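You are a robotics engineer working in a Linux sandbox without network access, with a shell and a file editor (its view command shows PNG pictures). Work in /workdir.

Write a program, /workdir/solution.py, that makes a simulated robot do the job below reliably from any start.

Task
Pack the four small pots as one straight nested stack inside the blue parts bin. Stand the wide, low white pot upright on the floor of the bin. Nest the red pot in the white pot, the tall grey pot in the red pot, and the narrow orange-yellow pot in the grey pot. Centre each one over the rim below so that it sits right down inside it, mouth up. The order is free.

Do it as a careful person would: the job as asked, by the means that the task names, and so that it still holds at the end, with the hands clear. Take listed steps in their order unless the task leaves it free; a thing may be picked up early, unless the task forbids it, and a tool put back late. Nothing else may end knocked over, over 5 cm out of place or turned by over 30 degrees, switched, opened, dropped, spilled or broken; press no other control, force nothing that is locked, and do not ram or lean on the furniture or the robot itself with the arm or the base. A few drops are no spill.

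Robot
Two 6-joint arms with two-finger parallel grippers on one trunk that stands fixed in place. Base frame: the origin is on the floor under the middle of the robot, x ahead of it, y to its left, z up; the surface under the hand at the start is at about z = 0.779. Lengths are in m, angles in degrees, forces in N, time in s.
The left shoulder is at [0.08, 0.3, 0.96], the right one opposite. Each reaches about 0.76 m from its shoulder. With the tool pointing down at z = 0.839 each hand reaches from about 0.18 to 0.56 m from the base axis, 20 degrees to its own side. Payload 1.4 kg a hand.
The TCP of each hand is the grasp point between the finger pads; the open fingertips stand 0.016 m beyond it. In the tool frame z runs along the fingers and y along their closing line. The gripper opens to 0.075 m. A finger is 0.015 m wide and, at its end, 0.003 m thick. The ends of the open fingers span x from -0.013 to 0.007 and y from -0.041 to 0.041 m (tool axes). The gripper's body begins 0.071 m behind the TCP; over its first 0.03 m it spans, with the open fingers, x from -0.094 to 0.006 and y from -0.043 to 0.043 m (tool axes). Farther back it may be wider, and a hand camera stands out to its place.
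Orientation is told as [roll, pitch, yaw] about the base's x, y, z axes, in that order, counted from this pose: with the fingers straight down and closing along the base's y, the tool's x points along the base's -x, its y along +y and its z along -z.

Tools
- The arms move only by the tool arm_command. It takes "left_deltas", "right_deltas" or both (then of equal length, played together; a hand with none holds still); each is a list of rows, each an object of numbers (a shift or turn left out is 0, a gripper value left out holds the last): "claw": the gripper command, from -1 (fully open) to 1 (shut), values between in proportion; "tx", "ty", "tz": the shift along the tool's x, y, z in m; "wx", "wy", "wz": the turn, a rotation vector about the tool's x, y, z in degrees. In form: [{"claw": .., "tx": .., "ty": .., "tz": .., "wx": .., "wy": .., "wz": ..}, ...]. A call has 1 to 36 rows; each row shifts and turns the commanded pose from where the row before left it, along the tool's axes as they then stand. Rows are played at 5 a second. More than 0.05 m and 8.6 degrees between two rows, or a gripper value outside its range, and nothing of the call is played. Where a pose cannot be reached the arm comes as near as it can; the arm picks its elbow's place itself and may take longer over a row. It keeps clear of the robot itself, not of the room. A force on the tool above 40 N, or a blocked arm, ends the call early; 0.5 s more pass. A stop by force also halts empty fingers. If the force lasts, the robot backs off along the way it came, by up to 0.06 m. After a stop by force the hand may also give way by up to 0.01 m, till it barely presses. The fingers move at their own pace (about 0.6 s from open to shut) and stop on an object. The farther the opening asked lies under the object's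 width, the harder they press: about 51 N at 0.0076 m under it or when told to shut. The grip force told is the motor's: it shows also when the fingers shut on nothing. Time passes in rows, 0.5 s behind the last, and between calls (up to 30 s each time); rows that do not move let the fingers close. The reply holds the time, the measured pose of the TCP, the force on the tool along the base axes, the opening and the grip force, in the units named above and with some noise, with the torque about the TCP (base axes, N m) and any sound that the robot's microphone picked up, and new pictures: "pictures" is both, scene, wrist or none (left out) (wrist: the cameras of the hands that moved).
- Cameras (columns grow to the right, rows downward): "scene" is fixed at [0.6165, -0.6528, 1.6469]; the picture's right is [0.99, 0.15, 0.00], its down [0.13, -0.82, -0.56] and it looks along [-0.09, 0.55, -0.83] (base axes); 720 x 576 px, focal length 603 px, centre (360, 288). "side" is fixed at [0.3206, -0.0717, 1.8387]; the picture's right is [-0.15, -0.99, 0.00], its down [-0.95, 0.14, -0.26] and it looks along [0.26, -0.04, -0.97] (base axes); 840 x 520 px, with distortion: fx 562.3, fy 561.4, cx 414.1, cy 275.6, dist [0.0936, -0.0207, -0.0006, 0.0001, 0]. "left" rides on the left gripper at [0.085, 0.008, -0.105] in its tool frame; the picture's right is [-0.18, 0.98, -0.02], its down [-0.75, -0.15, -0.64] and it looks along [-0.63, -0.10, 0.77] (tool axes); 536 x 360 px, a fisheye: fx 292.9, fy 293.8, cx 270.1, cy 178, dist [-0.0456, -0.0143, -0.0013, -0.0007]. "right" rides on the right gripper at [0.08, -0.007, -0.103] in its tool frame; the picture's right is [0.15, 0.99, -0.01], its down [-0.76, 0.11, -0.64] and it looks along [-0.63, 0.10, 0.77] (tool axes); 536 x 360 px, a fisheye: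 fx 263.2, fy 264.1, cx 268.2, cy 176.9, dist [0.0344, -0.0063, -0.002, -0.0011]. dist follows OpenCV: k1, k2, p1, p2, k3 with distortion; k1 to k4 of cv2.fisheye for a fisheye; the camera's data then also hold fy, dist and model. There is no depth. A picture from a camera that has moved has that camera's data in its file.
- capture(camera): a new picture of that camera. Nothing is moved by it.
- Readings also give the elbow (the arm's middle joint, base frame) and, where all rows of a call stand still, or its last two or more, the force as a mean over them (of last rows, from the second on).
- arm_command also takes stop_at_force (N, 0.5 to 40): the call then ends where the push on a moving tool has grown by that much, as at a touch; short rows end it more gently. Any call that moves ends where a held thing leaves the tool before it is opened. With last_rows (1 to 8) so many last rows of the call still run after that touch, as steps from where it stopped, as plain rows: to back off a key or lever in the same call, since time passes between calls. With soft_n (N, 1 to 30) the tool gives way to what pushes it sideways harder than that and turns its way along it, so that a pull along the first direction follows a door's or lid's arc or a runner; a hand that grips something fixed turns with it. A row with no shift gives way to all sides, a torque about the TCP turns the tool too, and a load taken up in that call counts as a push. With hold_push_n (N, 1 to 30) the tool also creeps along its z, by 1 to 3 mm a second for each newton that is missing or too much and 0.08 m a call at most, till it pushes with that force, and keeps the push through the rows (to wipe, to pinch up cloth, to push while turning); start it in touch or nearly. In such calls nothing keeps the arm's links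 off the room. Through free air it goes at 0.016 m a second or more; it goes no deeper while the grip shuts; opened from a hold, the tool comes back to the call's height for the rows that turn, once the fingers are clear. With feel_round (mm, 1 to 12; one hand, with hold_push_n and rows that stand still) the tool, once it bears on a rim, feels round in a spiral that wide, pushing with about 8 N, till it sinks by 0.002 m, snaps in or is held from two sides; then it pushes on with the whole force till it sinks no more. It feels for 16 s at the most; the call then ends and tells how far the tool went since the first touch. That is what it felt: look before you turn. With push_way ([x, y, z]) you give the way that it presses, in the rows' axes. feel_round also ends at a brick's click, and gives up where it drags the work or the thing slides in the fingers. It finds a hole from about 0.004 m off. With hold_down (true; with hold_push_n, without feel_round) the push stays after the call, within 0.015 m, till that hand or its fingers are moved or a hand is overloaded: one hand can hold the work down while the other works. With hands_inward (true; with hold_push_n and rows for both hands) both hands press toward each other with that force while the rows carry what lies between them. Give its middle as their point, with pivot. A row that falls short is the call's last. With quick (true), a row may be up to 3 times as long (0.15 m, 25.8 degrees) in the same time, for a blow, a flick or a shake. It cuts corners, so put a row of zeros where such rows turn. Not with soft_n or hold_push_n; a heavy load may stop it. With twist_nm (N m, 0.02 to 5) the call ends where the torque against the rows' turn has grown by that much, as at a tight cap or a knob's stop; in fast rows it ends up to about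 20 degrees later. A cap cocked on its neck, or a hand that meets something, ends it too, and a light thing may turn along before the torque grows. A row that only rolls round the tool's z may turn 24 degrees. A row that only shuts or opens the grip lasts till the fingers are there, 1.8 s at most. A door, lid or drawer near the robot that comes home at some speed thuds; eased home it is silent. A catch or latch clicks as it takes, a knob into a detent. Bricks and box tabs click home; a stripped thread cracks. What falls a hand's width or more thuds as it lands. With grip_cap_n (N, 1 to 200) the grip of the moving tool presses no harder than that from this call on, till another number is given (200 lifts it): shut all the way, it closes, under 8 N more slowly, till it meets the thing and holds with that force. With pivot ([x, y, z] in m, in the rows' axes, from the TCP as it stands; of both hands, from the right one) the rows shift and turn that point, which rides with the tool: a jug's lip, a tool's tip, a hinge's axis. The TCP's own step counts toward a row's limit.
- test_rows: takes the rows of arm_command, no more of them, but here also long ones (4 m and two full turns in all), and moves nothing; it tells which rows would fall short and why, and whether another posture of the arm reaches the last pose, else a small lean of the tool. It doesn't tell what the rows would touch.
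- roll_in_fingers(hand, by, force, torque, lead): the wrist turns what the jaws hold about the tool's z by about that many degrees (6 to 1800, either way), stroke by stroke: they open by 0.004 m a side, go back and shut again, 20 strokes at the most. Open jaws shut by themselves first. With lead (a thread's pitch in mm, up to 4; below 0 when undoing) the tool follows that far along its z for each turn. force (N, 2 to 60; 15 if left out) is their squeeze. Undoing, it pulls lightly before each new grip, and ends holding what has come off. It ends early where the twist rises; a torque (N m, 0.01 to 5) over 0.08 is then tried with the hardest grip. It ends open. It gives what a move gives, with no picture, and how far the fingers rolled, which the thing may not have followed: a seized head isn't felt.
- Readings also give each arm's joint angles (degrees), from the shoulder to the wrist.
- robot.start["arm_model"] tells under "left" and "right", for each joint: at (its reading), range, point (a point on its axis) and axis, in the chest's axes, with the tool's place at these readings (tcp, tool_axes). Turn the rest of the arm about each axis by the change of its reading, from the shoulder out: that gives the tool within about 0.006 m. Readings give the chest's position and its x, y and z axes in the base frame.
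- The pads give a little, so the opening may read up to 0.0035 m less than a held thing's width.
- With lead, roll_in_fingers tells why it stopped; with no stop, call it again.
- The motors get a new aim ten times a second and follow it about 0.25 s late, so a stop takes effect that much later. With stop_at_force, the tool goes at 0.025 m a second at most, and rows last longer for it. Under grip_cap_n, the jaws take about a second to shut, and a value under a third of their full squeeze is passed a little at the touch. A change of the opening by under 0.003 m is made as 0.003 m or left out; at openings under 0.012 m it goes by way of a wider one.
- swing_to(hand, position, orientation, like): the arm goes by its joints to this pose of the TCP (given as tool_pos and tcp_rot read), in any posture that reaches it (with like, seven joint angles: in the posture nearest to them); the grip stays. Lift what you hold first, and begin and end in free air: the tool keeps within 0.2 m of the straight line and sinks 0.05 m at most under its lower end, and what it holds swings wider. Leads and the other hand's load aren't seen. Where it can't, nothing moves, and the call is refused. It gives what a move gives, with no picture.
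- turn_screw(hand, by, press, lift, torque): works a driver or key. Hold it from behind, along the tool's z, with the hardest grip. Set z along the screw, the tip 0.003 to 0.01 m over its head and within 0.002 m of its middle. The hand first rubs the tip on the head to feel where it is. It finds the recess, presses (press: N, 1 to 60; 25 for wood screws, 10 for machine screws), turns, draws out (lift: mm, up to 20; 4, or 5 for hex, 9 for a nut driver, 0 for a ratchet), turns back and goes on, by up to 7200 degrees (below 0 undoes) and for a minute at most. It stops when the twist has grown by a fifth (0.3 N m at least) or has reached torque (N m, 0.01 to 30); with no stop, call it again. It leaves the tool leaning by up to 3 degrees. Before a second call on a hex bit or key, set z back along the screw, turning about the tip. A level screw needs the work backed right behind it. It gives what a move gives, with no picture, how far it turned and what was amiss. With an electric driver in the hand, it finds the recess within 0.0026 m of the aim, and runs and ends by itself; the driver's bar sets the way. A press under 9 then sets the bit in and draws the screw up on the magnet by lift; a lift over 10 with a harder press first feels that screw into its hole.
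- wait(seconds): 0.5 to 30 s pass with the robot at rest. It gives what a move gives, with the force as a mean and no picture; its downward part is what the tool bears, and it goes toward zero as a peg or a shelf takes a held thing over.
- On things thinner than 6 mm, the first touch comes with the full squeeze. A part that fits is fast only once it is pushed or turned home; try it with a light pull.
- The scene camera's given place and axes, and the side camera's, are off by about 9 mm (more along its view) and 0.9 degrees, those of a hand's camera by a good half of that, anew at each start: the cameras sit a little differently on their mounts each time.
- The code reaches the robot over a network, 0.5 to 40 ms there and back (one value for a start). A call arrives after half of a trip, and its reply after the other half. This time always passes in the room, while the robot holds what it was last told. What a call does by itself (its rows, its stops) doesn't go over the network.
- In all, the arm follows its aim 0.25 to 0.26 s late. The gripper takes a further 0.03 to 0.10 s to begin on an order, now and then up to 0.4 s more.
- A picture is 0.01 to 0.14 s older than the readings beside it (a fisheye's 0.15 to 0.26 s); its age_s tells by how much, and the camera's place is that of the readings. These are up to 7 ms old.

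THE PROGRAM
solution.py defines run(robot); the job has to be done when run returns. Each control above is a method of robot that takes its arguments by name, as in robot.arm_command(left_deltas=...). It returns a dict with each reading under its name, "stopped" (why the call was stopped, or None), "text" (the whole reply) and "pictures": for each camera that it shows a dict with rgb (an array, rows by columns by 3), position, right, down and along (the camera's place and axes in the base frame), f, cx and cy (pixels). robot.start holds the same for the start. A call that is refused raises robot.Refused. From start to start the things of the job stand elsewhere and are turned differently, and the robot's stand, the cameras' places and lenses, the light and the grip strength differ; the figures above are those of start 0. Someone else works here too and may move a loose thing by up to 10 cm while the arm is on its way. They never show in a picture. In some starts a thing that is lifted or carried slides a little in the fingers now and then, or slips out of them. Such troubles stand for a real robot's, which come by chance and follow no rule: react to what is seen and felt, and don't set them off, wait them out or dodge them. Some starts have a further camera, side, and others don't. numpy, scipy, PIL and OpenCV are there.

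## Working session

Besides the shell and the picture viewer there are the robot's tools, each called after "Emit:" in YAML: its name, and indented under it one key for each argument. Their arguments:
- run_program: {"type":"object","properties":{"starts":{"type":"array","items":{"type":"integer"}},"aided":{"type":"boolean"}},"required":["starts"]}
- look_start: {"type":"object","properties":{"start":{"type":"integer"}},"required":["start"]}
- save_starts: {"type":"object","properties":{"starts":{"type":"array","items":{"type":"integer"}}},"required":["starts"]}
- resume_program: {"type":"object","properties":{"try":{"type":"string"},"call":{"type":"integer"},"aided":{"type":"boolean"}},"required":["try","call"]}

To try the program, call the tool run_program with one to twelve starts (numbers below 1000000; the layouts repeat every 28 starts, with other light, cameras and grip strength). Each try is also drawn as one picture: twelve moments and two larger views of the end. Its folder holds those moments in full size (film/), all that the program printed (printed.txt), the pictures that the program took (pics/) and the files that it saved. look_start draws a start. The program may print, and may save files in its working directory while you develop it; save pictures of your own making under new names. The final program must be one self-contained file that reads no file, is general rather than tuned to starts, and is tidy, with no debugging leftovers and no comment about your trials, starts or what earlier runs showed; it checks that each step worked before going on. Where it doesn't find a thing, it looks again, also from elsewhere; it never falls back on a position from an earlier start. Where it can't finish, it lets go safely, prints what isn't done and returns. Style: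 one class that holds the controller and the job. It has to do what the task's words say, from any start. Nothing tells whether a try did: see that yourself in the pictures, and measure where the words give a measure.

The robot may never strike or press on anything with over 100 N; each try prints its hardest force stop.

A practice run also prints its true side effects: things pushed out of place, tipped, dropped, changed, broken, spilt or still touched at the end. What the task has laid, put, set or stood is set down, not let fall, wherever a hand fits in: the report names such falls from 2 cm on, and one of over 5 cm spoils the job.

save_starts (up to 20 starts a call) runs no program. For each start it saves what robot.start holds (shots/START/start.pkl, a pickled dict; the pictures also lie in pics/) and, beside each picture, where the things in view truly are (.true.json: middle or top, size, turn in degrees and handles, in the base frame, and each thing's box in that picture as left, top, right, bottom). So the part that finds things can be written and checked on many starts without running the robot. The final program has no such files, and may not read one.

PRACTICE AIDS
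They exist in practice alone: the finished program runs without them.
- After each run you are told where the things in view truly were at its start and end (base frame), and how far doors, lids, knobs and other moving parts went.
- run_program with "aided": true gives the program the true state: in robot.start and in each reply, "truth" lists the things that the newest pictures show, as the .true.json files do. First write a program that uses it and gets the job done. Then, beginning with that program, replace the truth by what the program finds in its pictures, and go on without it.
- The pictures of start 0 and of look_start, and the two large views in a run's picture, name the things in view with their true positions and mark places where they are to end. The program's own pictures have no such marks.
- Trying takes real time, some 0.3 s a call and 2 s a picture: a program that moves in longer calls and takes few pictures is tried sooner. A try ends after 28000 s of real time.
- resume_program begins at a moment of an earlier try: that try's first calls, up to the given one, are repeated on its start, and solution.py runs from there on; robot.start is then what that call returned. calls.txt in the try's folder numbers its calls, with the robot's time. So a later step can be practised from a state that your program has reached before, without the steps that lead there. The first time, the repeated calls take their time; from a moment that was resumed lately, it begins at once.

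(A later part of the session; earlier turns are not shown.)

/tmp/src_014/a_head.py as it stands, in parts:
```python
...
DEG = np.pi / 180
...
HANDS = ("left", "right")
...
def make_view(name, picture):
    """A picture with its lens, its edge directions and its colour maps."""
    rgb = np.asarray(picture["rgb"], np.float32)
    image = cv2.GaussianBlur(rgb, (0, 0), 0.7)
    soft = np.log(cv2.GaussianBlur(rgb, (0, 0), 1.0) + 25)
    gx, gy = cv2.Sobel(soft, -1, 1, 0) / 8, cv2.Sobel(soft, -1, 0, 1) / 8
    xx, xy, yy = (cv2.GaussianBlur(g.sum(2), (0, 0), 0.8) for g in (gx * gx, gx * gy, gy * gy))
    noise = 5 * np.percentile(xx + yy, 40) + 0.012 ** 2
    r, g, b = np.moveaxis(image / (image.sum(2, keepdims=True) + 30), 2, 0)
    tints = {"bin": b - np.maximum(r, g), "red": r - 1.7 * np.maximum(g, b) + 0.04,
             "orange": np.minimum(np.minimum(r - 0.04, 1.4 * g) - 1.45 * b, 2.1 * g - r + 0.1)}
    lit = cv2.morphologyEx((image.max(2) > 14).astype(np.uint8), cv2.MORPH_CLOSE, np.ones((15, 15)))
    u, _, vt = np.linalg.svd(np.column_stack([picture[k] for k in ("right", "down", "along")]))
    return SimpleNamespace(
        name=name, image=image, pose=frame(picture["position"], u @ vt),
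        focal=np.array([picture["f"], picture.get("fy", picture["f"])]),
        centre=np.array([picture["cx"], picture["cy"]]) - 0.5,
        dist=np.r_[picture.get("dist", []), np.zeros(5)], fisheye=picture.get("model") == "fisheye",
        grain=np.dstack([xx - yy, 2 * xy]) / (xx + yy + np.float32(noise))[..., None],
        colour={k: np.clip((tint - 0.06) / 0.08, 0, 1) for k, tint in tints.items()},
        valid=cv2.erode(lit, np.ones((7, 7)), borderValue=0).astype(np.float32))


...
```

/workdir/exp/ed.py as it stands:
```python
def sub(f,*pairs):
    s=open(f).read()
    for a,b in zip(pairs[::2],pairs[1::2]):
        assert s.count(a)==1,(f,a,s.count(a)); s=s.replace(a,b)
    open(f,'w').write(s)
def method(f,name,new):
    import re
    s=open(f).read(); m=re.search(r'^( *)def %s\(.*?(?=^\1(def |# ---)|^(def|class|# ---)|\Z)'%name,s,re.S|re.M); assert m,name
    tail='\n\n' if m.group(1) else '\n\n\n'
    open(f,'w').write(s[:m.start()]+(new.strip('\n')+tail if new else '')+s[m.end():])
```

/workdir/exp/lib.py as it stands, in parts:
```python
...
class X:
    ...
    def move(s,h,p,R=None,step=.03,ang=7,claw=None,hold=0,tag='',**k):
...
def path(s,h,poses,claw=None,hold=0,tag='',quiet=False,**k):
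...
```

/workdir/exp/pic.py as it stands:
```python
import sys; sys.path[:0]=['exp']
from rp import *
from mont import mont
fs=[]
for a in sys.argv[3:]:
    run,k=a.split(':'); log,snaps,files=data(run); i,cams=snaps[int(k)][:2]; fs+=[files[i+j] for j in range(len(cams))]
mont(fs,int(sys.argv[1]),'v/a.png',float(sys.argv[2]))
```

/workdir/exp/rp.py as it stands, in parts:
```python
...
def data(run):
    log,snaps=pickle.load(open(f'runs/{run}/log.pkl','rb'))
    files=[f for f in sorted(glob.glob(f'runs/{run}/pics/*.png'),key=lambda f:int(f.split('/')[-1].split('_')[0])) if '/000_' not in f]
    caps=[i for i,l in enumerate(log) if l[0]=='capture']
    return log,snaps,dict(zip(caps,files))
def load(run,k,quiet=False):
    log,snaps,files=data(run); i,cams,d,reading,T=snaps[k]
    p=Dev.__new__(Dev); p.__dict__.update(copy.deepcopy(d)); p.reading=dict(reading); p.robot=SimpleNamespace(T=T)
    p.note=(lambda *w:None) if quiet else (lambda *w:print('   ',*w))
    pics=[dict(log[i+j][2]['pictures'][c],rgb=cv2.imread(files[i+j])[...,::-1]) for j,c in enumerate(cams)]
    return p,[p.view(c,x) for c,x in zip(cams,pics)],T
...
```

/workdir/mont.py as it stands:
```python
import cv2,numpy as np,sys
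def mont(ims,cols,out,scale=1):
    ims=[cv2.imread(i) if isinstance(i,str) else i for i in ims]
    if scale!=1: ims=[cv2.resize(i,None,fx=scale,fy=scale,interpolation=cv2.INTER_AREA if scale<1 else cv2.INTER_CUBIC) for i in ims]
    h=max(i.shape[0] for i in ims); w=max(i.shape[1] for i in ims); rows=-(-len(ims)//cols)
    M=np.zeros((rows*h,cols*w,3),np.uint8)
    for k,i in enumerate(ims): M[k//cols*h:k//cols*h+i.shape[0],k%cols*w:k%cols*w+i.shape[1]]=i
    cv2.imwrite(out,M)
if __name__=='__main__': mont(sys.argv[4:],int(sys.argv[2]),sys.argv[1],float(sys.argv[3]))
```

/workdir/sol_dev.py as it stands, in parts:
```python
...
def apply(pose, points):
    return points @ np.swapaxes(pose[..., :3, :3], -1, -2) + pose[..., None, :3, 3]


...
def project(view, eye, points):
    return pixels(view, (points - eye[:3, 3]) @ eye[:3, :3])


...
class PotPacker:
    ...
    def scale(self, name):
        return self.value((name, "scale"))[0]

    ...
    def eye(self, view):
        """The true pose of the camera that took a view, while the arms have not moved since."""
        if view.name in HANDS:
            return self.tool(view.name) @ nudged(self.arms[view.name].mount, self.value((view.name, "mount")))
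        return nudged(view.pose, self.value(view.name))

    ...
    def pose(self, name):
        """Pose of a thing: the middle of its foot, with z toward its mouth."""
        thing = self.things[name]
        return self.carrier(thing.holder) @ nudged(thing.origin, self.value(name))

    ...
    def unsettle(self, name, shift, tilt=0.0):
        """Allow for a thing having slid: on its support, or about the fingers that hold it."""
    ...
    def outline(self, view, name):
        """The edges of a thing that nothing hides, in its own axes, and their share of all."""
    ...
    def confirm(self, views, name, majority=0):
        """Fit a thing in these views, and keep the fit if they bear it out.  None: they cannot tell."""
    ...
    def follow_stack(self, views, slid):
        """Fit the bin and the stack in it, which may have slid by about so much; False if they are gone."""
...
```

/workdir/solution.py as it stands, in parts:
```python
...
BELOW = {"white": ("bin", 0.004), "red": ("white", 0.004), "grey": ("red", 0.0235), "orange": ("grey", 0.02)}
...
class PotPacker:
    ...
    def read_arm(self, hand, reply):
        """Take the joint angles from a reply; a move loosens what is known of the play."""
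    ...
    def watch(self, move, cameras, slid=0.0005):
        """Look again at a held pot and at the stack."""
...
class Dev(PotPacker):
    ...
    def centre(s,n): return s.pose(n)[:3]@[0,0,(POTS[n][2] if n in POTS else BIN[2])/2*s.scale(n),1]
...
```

```bash
cd /workdir && export OMP_NUM_THREADS=1 && python3 - <<'E'
import sys; sys.path[:0]=['exp']
from ed import *
sub('src/a_head.py','''    r, g, b = np.moveaxis(image / (image.sum(2, keepdims=True) + 30), 2, 0)
    tints = {"bin": b - np.maximum(r, g), "red": r - 1.7 * np.maximum(g, b) + 0.04,
             "orange": np.minimum(np.minimum(r - 0.04, 1.4 * g) - 1.45 * b, 2.1 * g - r + 0.1)}
''','''    cast = image[image.min(2) > 0.5 * image.max(2) + 20].sum(0, dtype=float) + 1e5
    balanced = image * np.float32(cast.mean() / cast)
    r, g, b = np.moveaxis(balanced / (balanced.sum(2, keepdims=True) + 30), 2, 0)
    warm = r - b
    yellow = 2 * (g - b - 0.32 * warm)
    tints = {"bin": b - np.maximum(r, g), "red": np.minimum(warm - 0.04, 0.1 - yellow),
             "orange": np.minimum(warm - 0.015, 0.1 + yellow)}
''')
E
sh build.sh; cat exp/t5.py; cat > exp/o4.py <<'E'
"""replay every confirm-like look: merit per thing, old (log) vs new"""
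import sys; sys.path[:0]=['exp']
from rp import *
import collections
M=collections.defaultdict(list)
for d in sys.argv[1:]:
    run=d[5:]; L=[l.split() for l in open(d+'/log.txt') if 'LOOK' in l]
    for l in L:
        if not('approach' in l or 'watch' in l): continue
        p,views,T=load(run,int(l[2]),True); got=[]; p.note=lambda *w:got.append(w) if w[0]=='fit' else None
        n=p.move.name
        if 'watch' in l: p.follow_stack(views,.001); p.unsettle(n,.002,3*DEG)
        else: p.unsettle(n,.006)
        p.confirm(views,n)
        for w in got:
            key=(w[2],'hand' if w[1] in HANDS else w[1],'stack' if w[2] in p.stack else 'held' if 'watch' in l and w[2]==n else '')
            M[key].append(w[3])
            if w[3]<.36 and w[5]>.5: print(run,l[2],l[-2:],w)
for k in sorted(M): print(k,len(M[k]),np.percentile(M[k],[0,5,25,50,75]))
E
(python3 exp/o4.py runs/014_start{14,15,20,24,32} > /tmp/a.txt &  python3 exp/o4.py runs/014_start{17,23,25,27,47,48} > /tmp/b.txt; wait); cat /tmp/a.txt /tmp/b.txt
```

```text
import sys,time; sys.path[:0]=['exp']
from rp import *
for d in sys.argv[1:]:
    for l in open(d+'/log.txt'):
        w=l.split()
        if len(w)>3 and w[1]=='LOOK' and w[-2]=='inspect' and int(w[0][1:])<300:
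            p,views,T=load(d[5:],int(w[2]),True); L=[]; p.note=lambda *w:L.append(w)
            if '012_' in d: p.stack.append(list(POTS)[len(p.stack)])
            n=p.stack[-1]
            t=time.time(); p.track(views,'bin'); h=p.gauge(views,n); b=BELOW[n][0]
            g=[w for w in L if w[0]=='gauge'][0]; e=lambda k:(p.centre(k)-T[k]['centre'])*1e3
            out=f"{d[5:]} {w[2]} {n} h={None if h is None else round(h*1e3)} shift {g[2][:2]} m{g[3].max()} {L[-1][2]} err/below {(e(n)-e(b)).round()} top/bin {(e(p.tallest())-e('bin')).round()} {time.time()-t:.0f}s"
            if n!='orange':
                p.stack_up(list(POTS)[len(p.stack)]); h=p.gauge(views,p.stack[-1]); out+=f" | absent: {h} {L[-1][2]}"
            print(out,flush=True)
014_start14 20 ['watch', 'enter'] ('fit', 'left', 'grey', np.float64(0.22), 56, np.float64(0.77))
014_start14 23 ['watch', 'enter'] ('fit', 'side', 'red', np.float64(0.09), 38, np.float64(0.65))
014_start24 19 ['watch', 'enter'] ('fit', 'left', 'grey', np.float64(0.31), 68, np.float64(0.92))
014_start24 21 ['watch', 'enter'] ('fit', 'side', 'red', np.float64(0.19), 39, np.float64(0.6))
('bin', 'hand', '') 117 [0.3   0.676 0.86  0.92  0.96 ]
('bin', 'scene', '') 84 [0.83  0.892 0.96  0.97  0.98 ]
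('bin', 'side', '') 84 [0.55 0.73 0.86 0.92 0.94]
('grey', 'hand', '') 14 [0.61  0.617 0.71  0.725 0.782]
('grey', 'hand', 'held') 42 [0.18  0.224 0.585 0.74  0.815]
('grey', 'hand', 'stack') 18 [0.41  0.461 0.655 0.76  0.81 ]
('grey', 'scene', '') 6 [0.73  0.748 0.802 0.86  0.925]
('grey', 'scene', 'held') 25 [0.81  0.814 0.88  0.9   0.92 ]
('grey', 'scene', 'stack') 16 [0.75  0.758 0.81  0.835 0.873]
('grey', 'side', '') 5 [0.5   0.534 0.67  0.69  0.81 ]
('grey', 'side', 'held') 15 [0.59  0.618 0.83  0.9   0.915]
('grey', 'side', 'stack') 10 [0.43  0.444 0.642 0.84  0.85 ]
('orange', 'hand', '') 18 [0.62  0.654 0.718 0.96  0.97 ]
('orange', 'hand', 'held') 25 [0.52  0.576 0.75  0.87  0.96 ]
('orange', 'scene', '') 9 [0.65  0.666 0.73  0.8   0.8  ]
('orange', 'scene', 'held') 16 [0.57  0.6   0.688 0.7   0.8  ]
('orange', 'side', '') 6 [0.43  0.455 0.53  0.54  0.55 ]
('orange', 'side', 'held') 8 [0.45  0.461 0.495 0.53  0.583]
('red', 'hand', '') 12 [0.62  0.664 0.755 0.785 0.81 ]
('red', 'hand', 'held') 35 [0.43  0.454 0.64  0.71  0.86 ]
('red', 'hand', 'stack') 9 [0.33  0.338 0.37  0.45  0.63 ]
('red', 'scene', '') 6 [0.81  0.812 0.823 0.84  0.85 ]
('red', 'scene', 'held') 24 [0.62  0.662 0.68  0.815 0.85 ]
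('red', 'scene', 'stack') 25 [0.19 0.42 0.55 0.64 0.72]
('red', 'side', '') 4 [0.74  0.751 0.792 0.82  0.833]
('red', 'side', 'held') 21 [0.3  0.42 0.67 0.76 0.83]
('red', 'side', 'stack') 21 [0.09 0.1  0.42 0.65 0.74]
('white', 'hand', '') 10 [0.72  0.724 0.75  0.77  0.82 ]
('white', 'hand', 'held') 12 [0.63  0.674 0.762 0.815 0.833]
('white', 'hand', 'stack') 13 [0.56  0.566 0.58  0.65  0.76 ]
('white', 'scene', '') 5 [0.52  0.558 0.71  0.73  0.83 ]
('white', 'scene', 'held') 14 [0.67  0.709 0.752 0.78  0.845]
('white', 'scene', 'stack') 22 [0.59  0.6   0.67  0.715 0.795]
('white', 'side', '') 4 [0.69  0.714 0.81  0.87  0.895]
('white', 'side', 'held') 15 [0.51  0.657 0.79  0.9   0.945]
('white', 'side', 'stack') 18 [0.63  0.647 0.738 0.83  0.92 ]
014_start17 20 ['approach', 'pick'] ('fit', 'right', 'grey', np.float64(0.12), 117, np.float64(0.79))
014_start17 20 ['approach', 'pick'] ('fit', 'scene', 'grey', np.float64(0.08), 49, np.float64(0.75))
014_start17 27 ['watch', 'enter'] ('fit', 'side', 'red', np.float64(0.3), 57, np.float64(0.74))
014_start17 28 ['watch', 'enter'] ('fit', 'side', 'red', np.float64(0.13), 57, np.float64(0.74))
014_start23 8 ['approach', 'pick'] ('fit', 'right', 'red', np.float64(-0.08), 159, np.float64(0.97))
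014_start23 8 ['approach', 'pick'] ('fit', 'scene', 'red', np.float64(-0.07), 54, np.float64(0.65))
014_start23 8 ['approach', 'pick'] ('fit', 'side', 'red', np.float64(-0.06), 65, np.float64(0.88))
014_start25 21 ['watch', 'enter'] ('fit', 'side', 'red', np.float64(0.22), 28, np.float64(0.63))
014_start25 21 ['watch', 'enter'] ('fit', 'side', 'red', np.float64(0.34), 24, np.float64(0.54))
014_start25 29 ['watch', 'enter'] ('fit', 'side', 'red', np.float64(0.28), 26, np.float64(0.59))
014_start27 22 ['watch', 'enter'] ('fit', 'side', 'red', np.float64(0.33), 30, np.float64(0.56))
014_start47 1 ['approach', 'pick'] ('fit', 'left', 'white', np.float64(0.25), 147, np.float64(1.0))
014_start47 1 ['approach', 'pick'] ('fit', 'scene', 'white', np.float64(0.18), 69, np.float64(1.0))
014_start47 1 ['approach', 'pick'] ('fit', 'side', 'white', np.float64(0.03), 70, np.float64(0.97))
014_start48 8 ['approach', 'pick'] ('fit', 'right', 'red', np.float64(0.15), 164, np.float64(0.97))
014_start48 8 ['approach', 'pick'] ('fit', 'scene', 'red', np.float64(-0.07), 81, np.float64(0.94))
014_start48 8 ['approach', 'pick'] ('fit', 'side', 'red', np.float64(-0.09), 48, np.float64(0.71))
('bin', 'hand', '') 148 [0.06  0.757 0.917 0.95  0.97 ]
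('bin', 'scene', '') 107 [0.51  0.66  0.845 0.96  0.97 ]
('bin', 'side', '') 107 [0.57 0.82 0.93 0.96 0.97]
('grey', 'hand', '') 17 [0.12  0.496 0.73  0.82  0.84 ]
('grey', 'hand', 'held') 57 [0.28 0.43 0.56 0.76 0.85]
('grey', 'hand', 'stack') 27 [0.38  0.41  0.48  0.72  0.845]
('grey', 'scene', '') 9 [0.08  0.288 0.74  0.78  0.86 ]
('grey', 'scene', 'held') 35 [0.58  0.705 0.845 0.89  0.91 ]
('grey', 'scene', 'stack') 23 [0.67  0.742 0.8   0.83  0.885]
('grey', 'side', '') 8 [0.4   0.505 0.715 0.745 0.81 ]
('grey', 'side', 'held') 33 [0.65  0.676 0.75  0.84  0.89 ]
('grey', 'side', 'stack') 20 [0.7   0.748 0.79  0.835 0.89 ]
('orange', 'hand', '') 12 [0.64  0.712 0.795 0.835 0.962]
('orange', 'hand', 'held') 38 [0.48  0.53  0.695 0.795 0.89 ]
('orange', 'scene', '') 6 [0.43  0.477 0.633 0.695 0.72 ]
('orange', 'scene', 'held') 24 [0.37  0.526 0.655 0.705 0.78 ]
('orange', 'side', '') 3 [0.67  0.685 0.745 0.82  0.825]
('orange', 'side', 'held') 17 [0.36  0.368 0.42  0.52  0.74 ]
('red', 'hand', '') 16 [-0.08   0.092  0.605  0.785  0.823]
('red', 'hand', 'held') 46 [0.44  0.463 0.603 0.71  0.82 ]
('red', 'hand', 'stack') 19 [0.19  0.199 0.39  0.53  0.59 ]
('red', 'scene', '') 9 [-0.07 -0.07  0.8   0.85  0.86]
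('red', 'scene', 'held') 28 [0.48  0.608 0.75  0.795 0.833]
('red', 'scene', 'stack') 32 [0.08  0.288 0.548 0.61  0.73 ]
('red', 'side', '') 8 [-0.09  -0.08   0.525  0.83   0.843]
('red', 'side', 'held') 28 [0.59  0.624 0.732 0.78  0.823]
('red', 'side', 'stack') 32 [0.04  0.174 0.338 0.64  0.69 ]
('white', 'hand', '') 15 [0.25  0.551 0.755 0.81  0.845]
('white', 'hand', 'held') 15 [0.67  0.705 0.74  0.81  0.865]
('white', 'hand', 'stack') 25 [0.12  0.268 0.46  0.65  0.8  ]
('white', 'scene', '') 8 [0.18  0.288 0.535 0.595 0.62 ]
('white', 'scene', 'held') 19 [0.38  0.497 0.675 0.82  0.835]
('white', 'scene', 'stack') 24 [0.48  0.556 0.677 0.73  0.802]
('white', 'side', '') 8 [0.03  0.233 0.73  0.825 0.845]
('white', 'side', 'held') 19 [0.73  0.739 0.805 0.88  0.945]
('white', 'side', 'stack') 29 [0.3   0.452 0.7   0.8   0.93 ]
```

```bash
cd /workdir && export OMP_NUM_THREADS=1 && awk '{n=substr($1,2)+0} n>=100 && n<=140' runs/014_start25/log.txt | grep -v " fit " | cut -c1-230; python3 exp/pic.py 4 0.7 014_start25:20 014_start25:21 014_start25:22
```

```text
#100 settle [1.1 0.2 3.2]
#101 settle [ 0.8  0.4 -0. ]
#101 LOOK 17 ('left',) approach pick
#102   chk grey le+ err [-17.8   4.2   5. ] tilt 0.0/0
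#102 settle [-0.3  0.6 -0.3]
#102 settle [ -0.3   0.6 -26.3]
#103 settle [-0.5 -0.8 -4. ]
#104 settle [-0.1  0.1 -1.9]
#105 settle [ 0.  0. 18.]
#106 settle [2.6 0.9 7.6]
#107 settle [ 0.1 -0.1  1.9]
#107 LOOK 18 ('left', 'scene', 'side') watch pick
#110   chk bin le. sc+ si+ err [-23.5   3.9   5.4] tilt 0.0/0
#110   chk red le. sc. si. err [-22.4   4.2   5.1] tilt 0.2/0
#110   chk grey le+ sc+ si+ err [-16.9   4.3   4.8] tilt 1.3/1
#110 TELL lifted grey est [281.1 -44.7   5.2] true [275. -45.   6.] tilt 1 0 rel 2.0 red [0.41, 0.484, 0.831] F [1.4, 0.8, -1.9] w 0.0033 q [ 13.  47.  61.  18. -10.  -9.]
#110 finish 0 0.0 cost 0.10275572870370056
#111 LOOK 19 ('left', 'scene', 'side', 'right') watch enter
#115   chk bin le. sc+ si+ ri+ err [-24.9   3.7   5.9] tilt 0.0/0
#115   chk red le. sc+ si+ ri. err [-21.7   4.4   5.7] tilt 0.2/0
#115   chk grey le+ sc+ si+ ri+ err [-21.1   3.2   3.4] tilt 0.5/0
#115 settle [  1.1   1.8 -64.1]
#116 settle [  4.7   1.9 -35.7]
#117 settle [ 3.5  1.1 -4.2]
#118 settle [3.4 0.5 1. ]
#119 settle [2.6 0.7 2.2]
#120 settle [ 0.1 -0.8  0.6]
#120 LOOK 20 ('left', 'scene', 'side', 'right') watch enter
#124   chk bin le+ sc+ si+ ri+ err [-24.8   4.1   4.4] tilt 0.0/0
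#124   chk red le. sc+ si+ ri. err [-21.3   4.4   4.4] tilt 0.2/0
#124   chk grey le+ sc+ si+ ri+ err [-24.8   1.9   4.2] tilt 1.1/0
#124 settle [ 2.4 -1.5 -2.6]
#125 settle [ 0.7 -0.5  0.2]
#125 TELL hover grey est [-0.7  0.5 74.2] true [ 3.  1. 75.] tilt 1 0 rel 9.0 red [0.41, 0.484, 0.831] F [2.8, 0.8, 0.9] w 0.0033 q [ 35. -12. 125.  11.   0.   1.]
#126 LOOK 21 ('left', 'scene', 'side', 'right') watch enter
#130   chk bin le+ sc+ si+ ri+ err [-24.9   4.2   4.7] tilt 0.0/0
#130   chk red le. sc. siX ri. err [-29.7   0.5  -1.3] tilt 0.2/12
#130   chk red le. scX siX ri. err [-29.7   0.5  -1.3] tilt 0.2/12
#130 SETBACK the bin is no longer where it was
#131 settle [3.1 4.  7.8]
#132 settle [-0.   1.1  1. ]
#132 LOOK 22 ('left', 'scene', 'side') watch stand
#135   chk bin le+ sc+ si+ err [-26.    4.7   4.3] tilt 0.0/0
#135   chk red le. sc+ si+ err [-22.6   4.7   4.3] tilt 0.2/0
#135   chk grey le+ sc+ si+ err [-23.1   0.6   8.3] tilt 0.8/0
#135 settle [-3.5  1.5 -0. ]
#135 TELL hover grey est [-204.6  120.6   20.4] true [-204.  124.   17.] tilt 0 0 rel 13.0 red [0.417, 0.486, 0.831] F [-0.7, 0.7, -3.2] w 0.0033 q [ 72. -18. 142.   1.  -2.  -1.]
#135 settle [ -3.5   1.5 -28. ]
#136 settle [ 1.  -4.4 -2.2]
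#137 settle [ 0.1 -4.2 -2.2]
#137 TELL down grey est [-209.1  125.4   -5.4] true [-206.  129.   -7.] tilt 2 0 rel 12.0 red [0.417, 0.486, 0.831] F [-0.5, 0.8, 2.8] w 0.0033 q [ 74. -14. 147.  -9.  -0.  -0.]
#138 settle [ 0.  0. 30.]
#139 settle [-0.4  0.5  1.8]
#140 LOOK 23 ('scene', 'side', 'left', 'right') inspect step
```

View /workdir/v/a.png

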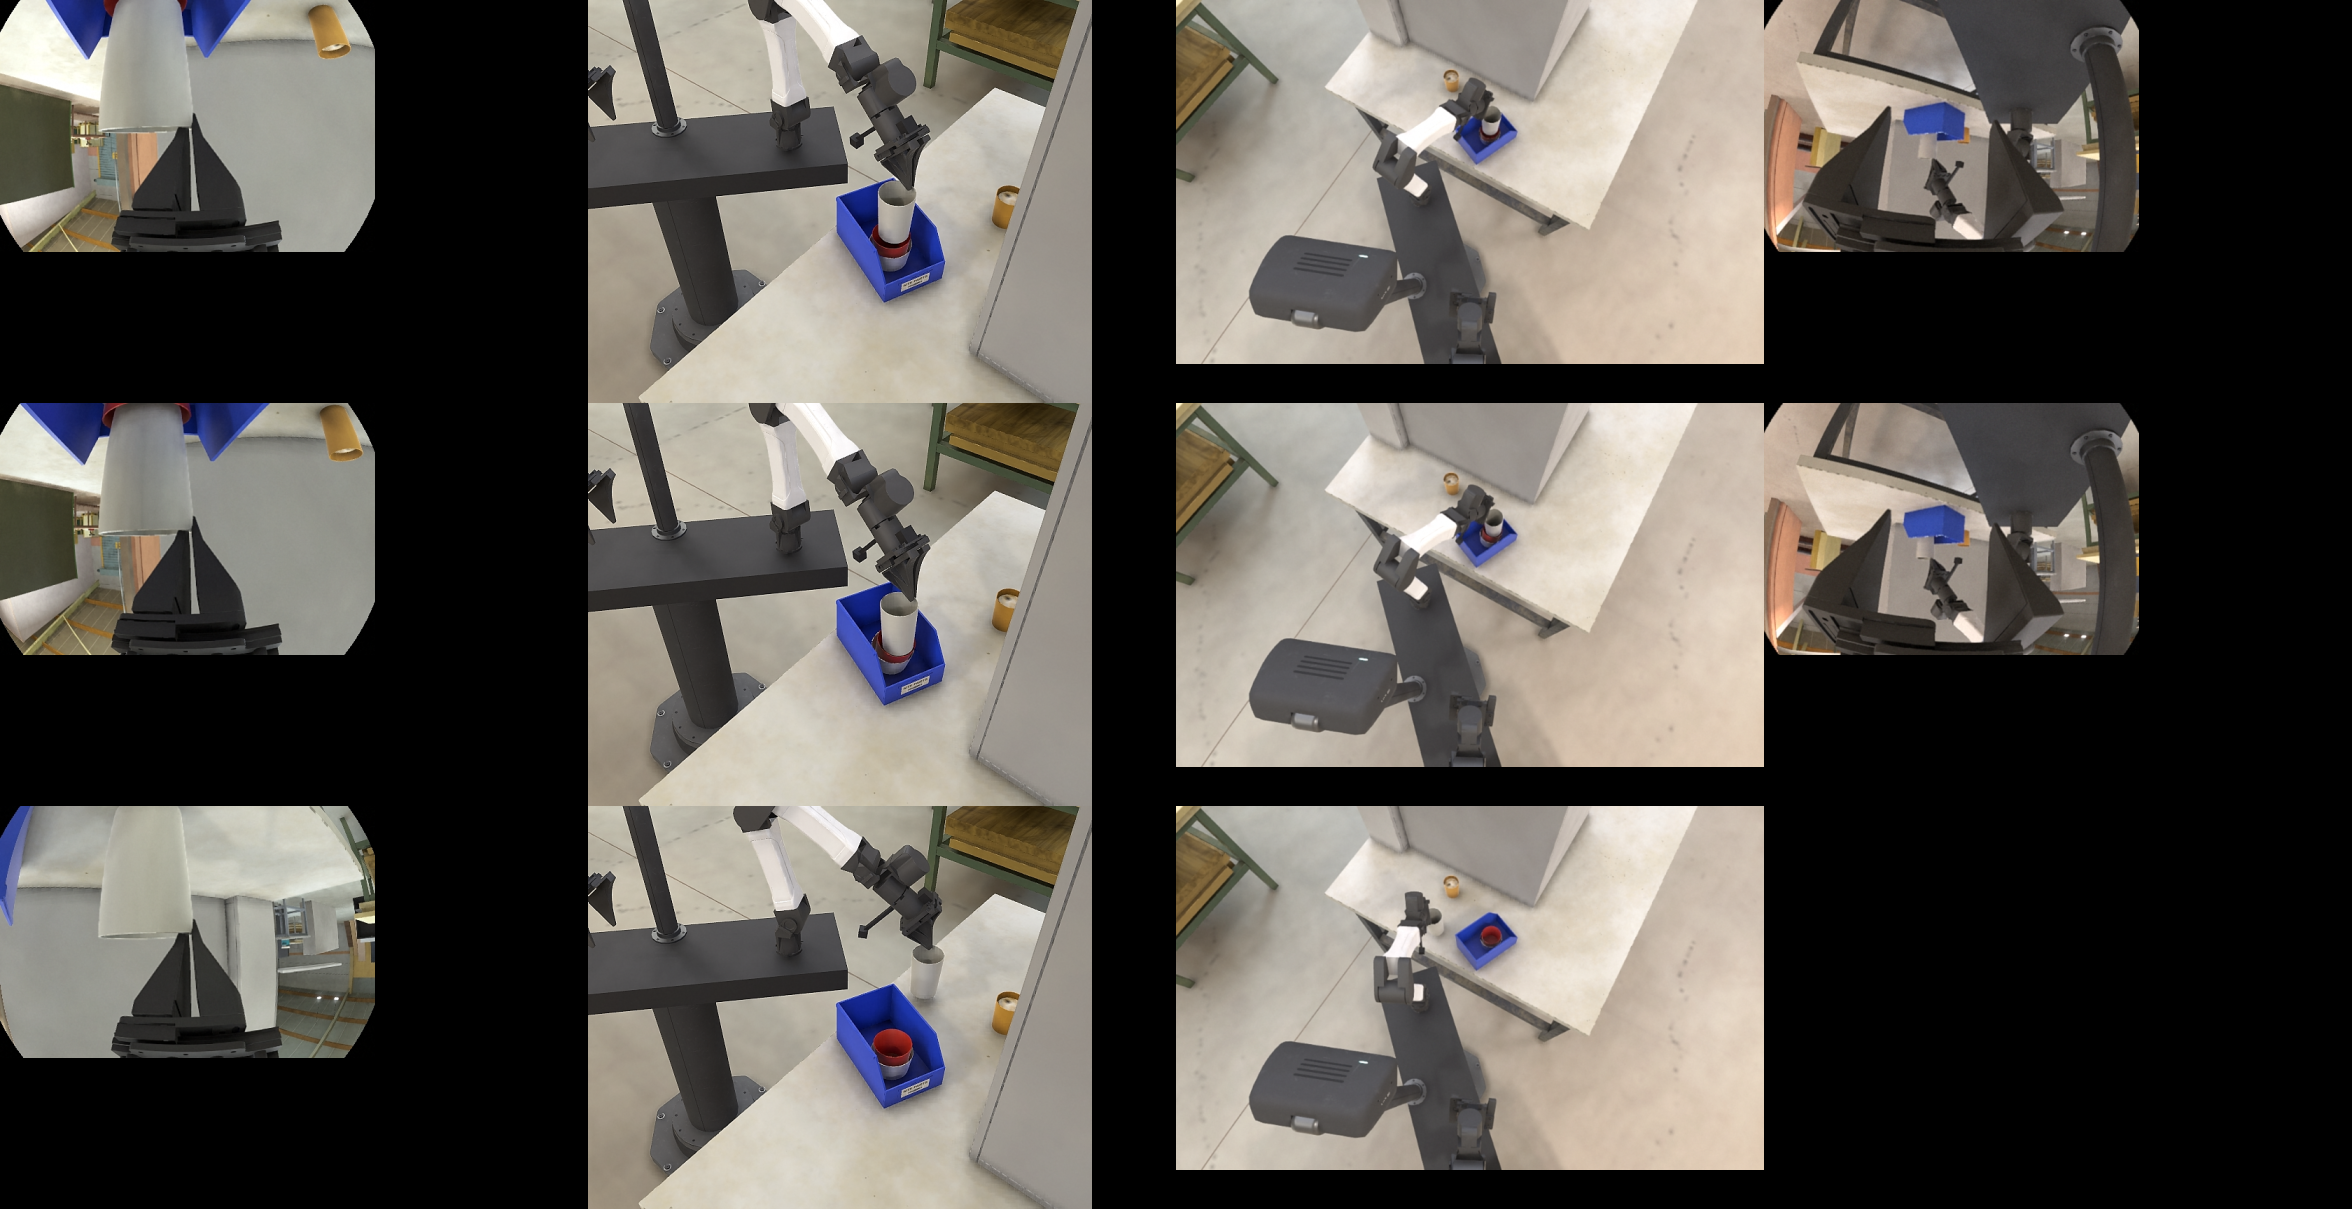

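```bash
cd /workdir && export OMP_NUM_THREADS=1 && cat > exp/h1.py <<'E'
"""sequential replay of the looks of a transfer (pick watch .. enter watches); relative error at hover under variants"""
import sys; sys.path[:0]=['exp']
from rp import *
import solution
def foot_err(p,T,n):
    b=BELOW[n][0]; return ((p.centre(n)-T[n]['centre'])-(p.centre(b)-T[b]['centre']))*1e3
def variant(p,kind):
    if kind=='nohandbin':
        f=p.register; p.register=lambda v,n:None if n=='bin' and v.name==p.move.hand else f(v,n)
    if kind=='noother':
        f=p.register; p.register=lambda v,n:None if v.name in HANDS and v.name!=p.move.hand else f(v,n)
    if kind=='noside':
        f=p.register; p.register=lambda v,n:None if v.name=='side' else f(v,n)
R={}
kinds=sys.argv[1].split(',')
for d in sys.argv[2:]:
    run=d[5:]; L=[l.split() for l in open(d+'/log.txt') if 'LOOK' in l or 'TELL hover' in l]
    for i,l in enumerate(L):
        if l[1]!='TELL' or L[i-1][-1]!='enter': continue
        j=i-1
        while L[j-1][-1]=='enter': j-=1
        if L[j-1][1]=='TELL': continue
        ks=[int(x[2]) for x in L[j:i]]; out=f'{run} {ks} {l[3]}'
        for kind in kinds:
            p,views,T=load(run,ks[0],True); log,snaps,_=data(run); variant(p,kind); n=p.move.name
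            for k in ks:
                if k>ks[0]:
                    for nm,kw,r in log[snaps[k-1][0]:snaps[k][0]]:
                        if nm=='arm_command': p.read_arm(p.move.hand,r)
                    _,views,T=load(run,k,True)
                p.look=lambda *c:views
                try: p.watch(p.move,(),.002 if k==ks[0] else .0005)
                except RuntimeError as e: out+=' !'
            e=foot_err(p,T,n); R.setdefault((kind,n),[]).append(e); out+=f' | {kind} {e.round(1)}'
        print(out,flush=True)
for k in sorted(R): print(k,len(R[k]),np.sqrt(np.mean(np.square(R[k]),0)).round(2),np.linalg.norm(np.array(R[k])[:,:2],axis=1).max().round(1))
E
(python3 exp/h1.py base,nohandbin,noside runs/014_start{14,15,20,24,32,26} > /tmp/a.txt &  python3 exp/h1.py base,nohandbin,noside runs/014_start{17,23,25,27,47,48} > /tmp/b.txt; wait); cat /tmp/a.txt /tmp/b.txt
```

```text
014_start14 [11, 12, 13] red | base [-1.  -0.  -0.8] | nohandbin [-0.6  0.1 -0.5] | noside [-1.3  0.  -0.6]
014_start14 [20, 21, 22] grey | base [ 0.   0.5 -1.4] | nohandbin [ 0.9  0.9 -0.7] | noside [ 0.   0.9 -1.3]
014_start14 [33, 34] orange | base [-0.2 -0.2 -1.3] | nohandbin [-0.2 -0.2 -1.3] | noside [-0.5 -1.2 -1.9]
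014_start15 [11, 12] red | base [ 1.3  2.8 -1.6] | nohandbin [ 1.3  2.7 -0.9] | noside [ 1.3  3.  -1.8]
014_start15 [25, 26, 27, 28] grey | base [-1.9 -1.4 -3.1] | nohandbin [-2.2 -4.9  1.8] | noside [-1.9 -1.7 -2.9]
014_start15 [35, 36] orange | base [-0.1 -0.5 -0. ] | nohandbin [-0.1 -0.2  0.1] | noside [ 0.  -0.3 -0.1]
014_start20 [17, 18, 19] red | base [ 0.9 -0.4 -3.1] | nohandbin [ 0.5 -1.5 -0.1] | noside [ 0.4 -0.3 -3.4]
014_start20 [32, 33, 34, 35] grey | base [-1.1  2.  -4.3] | nohandbin [ 1.1 -2.5  0.6] | noside [-1.   2.  -4.3]
014_start20 [42, 43] orange | base [-2.9  1.  -2.1] | nohandbin [-2.9  1.  -2.1] | noside [-2.9  1.  -2.1]
014_start24 [11, 12] red | base [-0.   1.6 -1.2] | nohandbin [ 2.1  1.  -2.3] | noside [ 0.4  1.6 -1.1]
014_start24 [19, 20] grey | base [-1.1 -1.3 -1.8] | nohandbin [-0.9 -0.6 -0. ] | noside [-1.9 -1.1 -1.8]
014_start32 [11, 12] red | base [-0.2  0.2 -1.2] | nohandbin [ 0.1  0.4 -1.2] | noside [-0.1  0.5 -1.3]
014_start32 [19, 20] grey | base [ 0.2 -0.  -3.2] | nohandbin [ 0.7 -0.8 -3.2] | noside [ 0.7 -2.  -1.6]
014_start32 [39, 40] orange | base [-0.8  0.   0.7] | nohandbin [ 2.3  0.3 -0.8] | noside [-0.9  0.   0.5]
014_start26 [16, 17, 18] red | base [-1.6  0.6  0.1] | nohandbin [ 0.7  1.6 -2.3] | noside [-1.6  0.8  0.1]
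014_start26 [25, 26] grey | base [-0.1 -0.7 -1.6] | nohandbin [-0.1 -1.4 -1.3] | noside [ 0.4 -1.2 -1.2]
('base', 'grey') 6 [1.02 1.17 2.76] 2.4
('base', 'orange') 4 [1.5  0.55 1.3 ] 3.0
('base', 'red') 6 [1.01 1.34 1.62] 3.1
('nohandbin', 'grey') 6 [1.15 2.4  1.61] 5.4
('nohandbin', 'orange') 4 [1.86 0.53 1.33] 3.0
('nohandbin', 'red') 6 [1.07 1.48 1.47] 3.0
('noside', 'grey') 6 [1.2  1.53 2.42] 2.5
('noside', 'orange') 4 [1.53 0.81 1.43] 3.1
('noside', 'red') 6 [1.04 1.44 1.74] 3.3
014_start17 [15, 16] red | base [-1.4 -1.6 -1.2] | nohandbin [-1.1  0.1 -0.9] | noside [-1.6 -1.7 -1.2]
014_start17 [26, 27] grey | base [ 0.2 -1.9 -1.6] | nohandbin [ 1.  -2.4 -1.2] | noside [-1.  -1.1 -1.6]
014_start17 [34, 35] orange | base [ 0.8  2.2 -2.6] | nohandbin [ 0.7  1.3 -1.6] | noside [-0.3  0.4 -1.9]
014_start23 [14, 15] red | base [ 0.9  1.2 -0.2] | nohandbin [ 1.   0.4 -1. ] | noside [ 1.2  1.1 -0.2]
014_start23 [22, 23, 24] grey | base [ 0.7  0.3 -1.9] | nohandbin [ 0.6 -0.1 -0.1] | noside [ 0.8  0.2 -2. ]
014_start23 [31, 32] orange | base [ 1.5 -0.9 -2. ] | nohandbin [ 1.6 -0.1 -2.7] | noside [ 1.1 -0.7 -2. ]
014_start25 [11, 12] red | base [ 1.6  3.1 -2.8] | nohandbin [1.8 0.9 0.3] | noside [ 1.7  3.  -2.9]
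014_start25 [19, 20] grey | base [-3.2 -1.  -2.6] | nohandbin [-0.1 -0.9 -1.5] | noside [-2.6 -1.2 -2.3]
014_start25 [28, 29] grey | base [ 0.7 -0.1 -3. ] | nohandbin [ 0.7 -0.5 -2. ] | noside [ 0.7 -0.1 -3.2]
014_start25 [36, 37] orange | base [ 0.5 -1.1 -0.9] | nohandbin [ 1.5 -0.7 -0.3] | noside [ 0.4 -1.1 -0.9]
014_start27 [11, 12, 13, 14] red | base [ 0.8  1.  -1.8] | nohandbin [ 0.6  1.2 -1.7] | noside [ 1.1  1.5 -2.1]
014_start27 [21, 22, 23] grey | base [-0.6  0.9 -2.8] | nohandbin [-0.   0.3 -1.7] | noside [-0.4  0.9 -2.9]
014_start27 [30, 31] orange | base [-0.8  0.  -1.6] | nohandbin [-0.8  0.  -1.6] | noside [-0.8 -0.3 -1.6]
014_start47 [13, 14] red | base [-0.5  0.3 -1.4] | nohandbin [-0.4 -0.1 -1.1] | noside [-0.7  0.3 -1.3]
014_start47 [21, 22] grey | base [-0.4 -0.5 -3. ] | nohandbin [ 0.7 -0.5 -0.6] | noside [-0.7 -0.2 -3.2]
014_start47 [29, 30] orange | base [ 0.1 -1.6 -2. ] | nohandbin [ 0.1 -1.6 -2. ] | noside [ 0.  -1.5 -2.1]
014_start48 [20, 21, 22] red | base [-1.5  0.8 -2.8] | nohandbin [-1.7 -1.1 -0.4] | noside [-1.2  0.8 -2.4]
014_start48 [35, 36, 37, 38] grey | base [-1.5  0.9 -4.5] | nohandbin [-1.   0.9 -2.9] | noside [-1.6  1.4 -4.6]
014_start48 [45, 46] orange | base [-1.3 -0.1 -1.2] | nohandbin [-1.3 -0.1 -1.2] | noside [-1.2 -0.2 -1.2]
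('base', 'grey') 7 [1.41 0.96 2.9 ] 3.3
('base', 'orange') 6 [0.96 1.24 1.81] 2.3
('base', 'red') 6 [1.2  1.59 1.93] 3.5
('nohandbin', 'grey') 7 [0.68 1.07 1.66] 2.6
('nohandbin', 'orange') 6 [1.14 0.89 1.72] 1.7
('nohandbin', 'red') 6 [1.22 0.78 1.01] 2.0
('noside', 'grey') 7 [1.31 0.89 2.95] 2.9
('noside', 'orange') 6 [0.78 0.85 1.68] 1.5
('noside', 'red') 6 [1.28 1.63 1.89] 3.5
```

```bash
cd /workdir && export OMP_NUM_THREADS=1 && cat > exp/b2.py <<'E'
import sys; sys.path[:0]=['exp']
from rp import *
tiles=[]
for a in sys.argv[1:]:
    run,k=a.split(':'); p,views,T=load(run,int(k),True); p.follow_stack(views,.001)
    v=min([v for v in views if v.name in HANDS],key=lambda v:np.linalg.norm(p.eye(v)[:3,3]-p.centre('bin')))
    im=cv2.resize(v.image[...,::-1].astype(np.uint8),None,fx=1.8,fy=1.8,interpolation=cv2.INTER_CUBIC)
    e=p.outline(v,'bin')
    for q in project(v,p.eye(v),apply(p.pose('bin'),p.scale('bin')*e.points)): cv2.circle(im,tuple(np.round((q+.5)*1.8-.5).astype(int).tolist()),1,(0,255,0),-1)
    tiles.append(im[::-1,::-1]); print(p.scale('bin'),T['bin']['size'],T['tote']['size'])
cv2.imwrite('v/a.png',np.vstack([np.hstack(tiles[i:i+2]) for i in range(0,len(tiles),2)]))
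E
grep -h "LOOK.*inspect" runs/014_start{25,17}/log.txt | head -8; python3 exp/b2.py 014_start25:12 014_start25:20 014_start25:6 014_start48:36
```

```text
#40 LOOK 6 ('scene', 'side', 'left', 'right') inspect step
#85 LOOK 14 ('scene', 'side', 'left', 'right') inspect step
#140 LOOK 23 ('scene', 'side', 'left', 'right') inspect step
#184 LOOK 31 ('scene', 'side', 'left', 'right') inspect step
#227 LOOK 39 ('scene', 'side', 'left', 'right') inspect step
#62 LOOK 10 ('scene', 'side', 'right', 'left') inspect step
#109 LOOK 18 ('scene', 'side', 'right', 'left') inspect step
#125 LOOK 21 ('scene', 'side', 'right', 'left') inspect step
0.9562786986013592 [0.141, 0.216, 0.113] [0.13, 0.205]
0.9551065617012432 [0.141, 0.216, 0.113] [0.13, 0.205]
0.9558955136527798 [0.141, 0.216, 0.113] [0.13, 0.205]
0.9835505816882206 [0.144, 0.22, 0.115] [0.132, 0.209]
```

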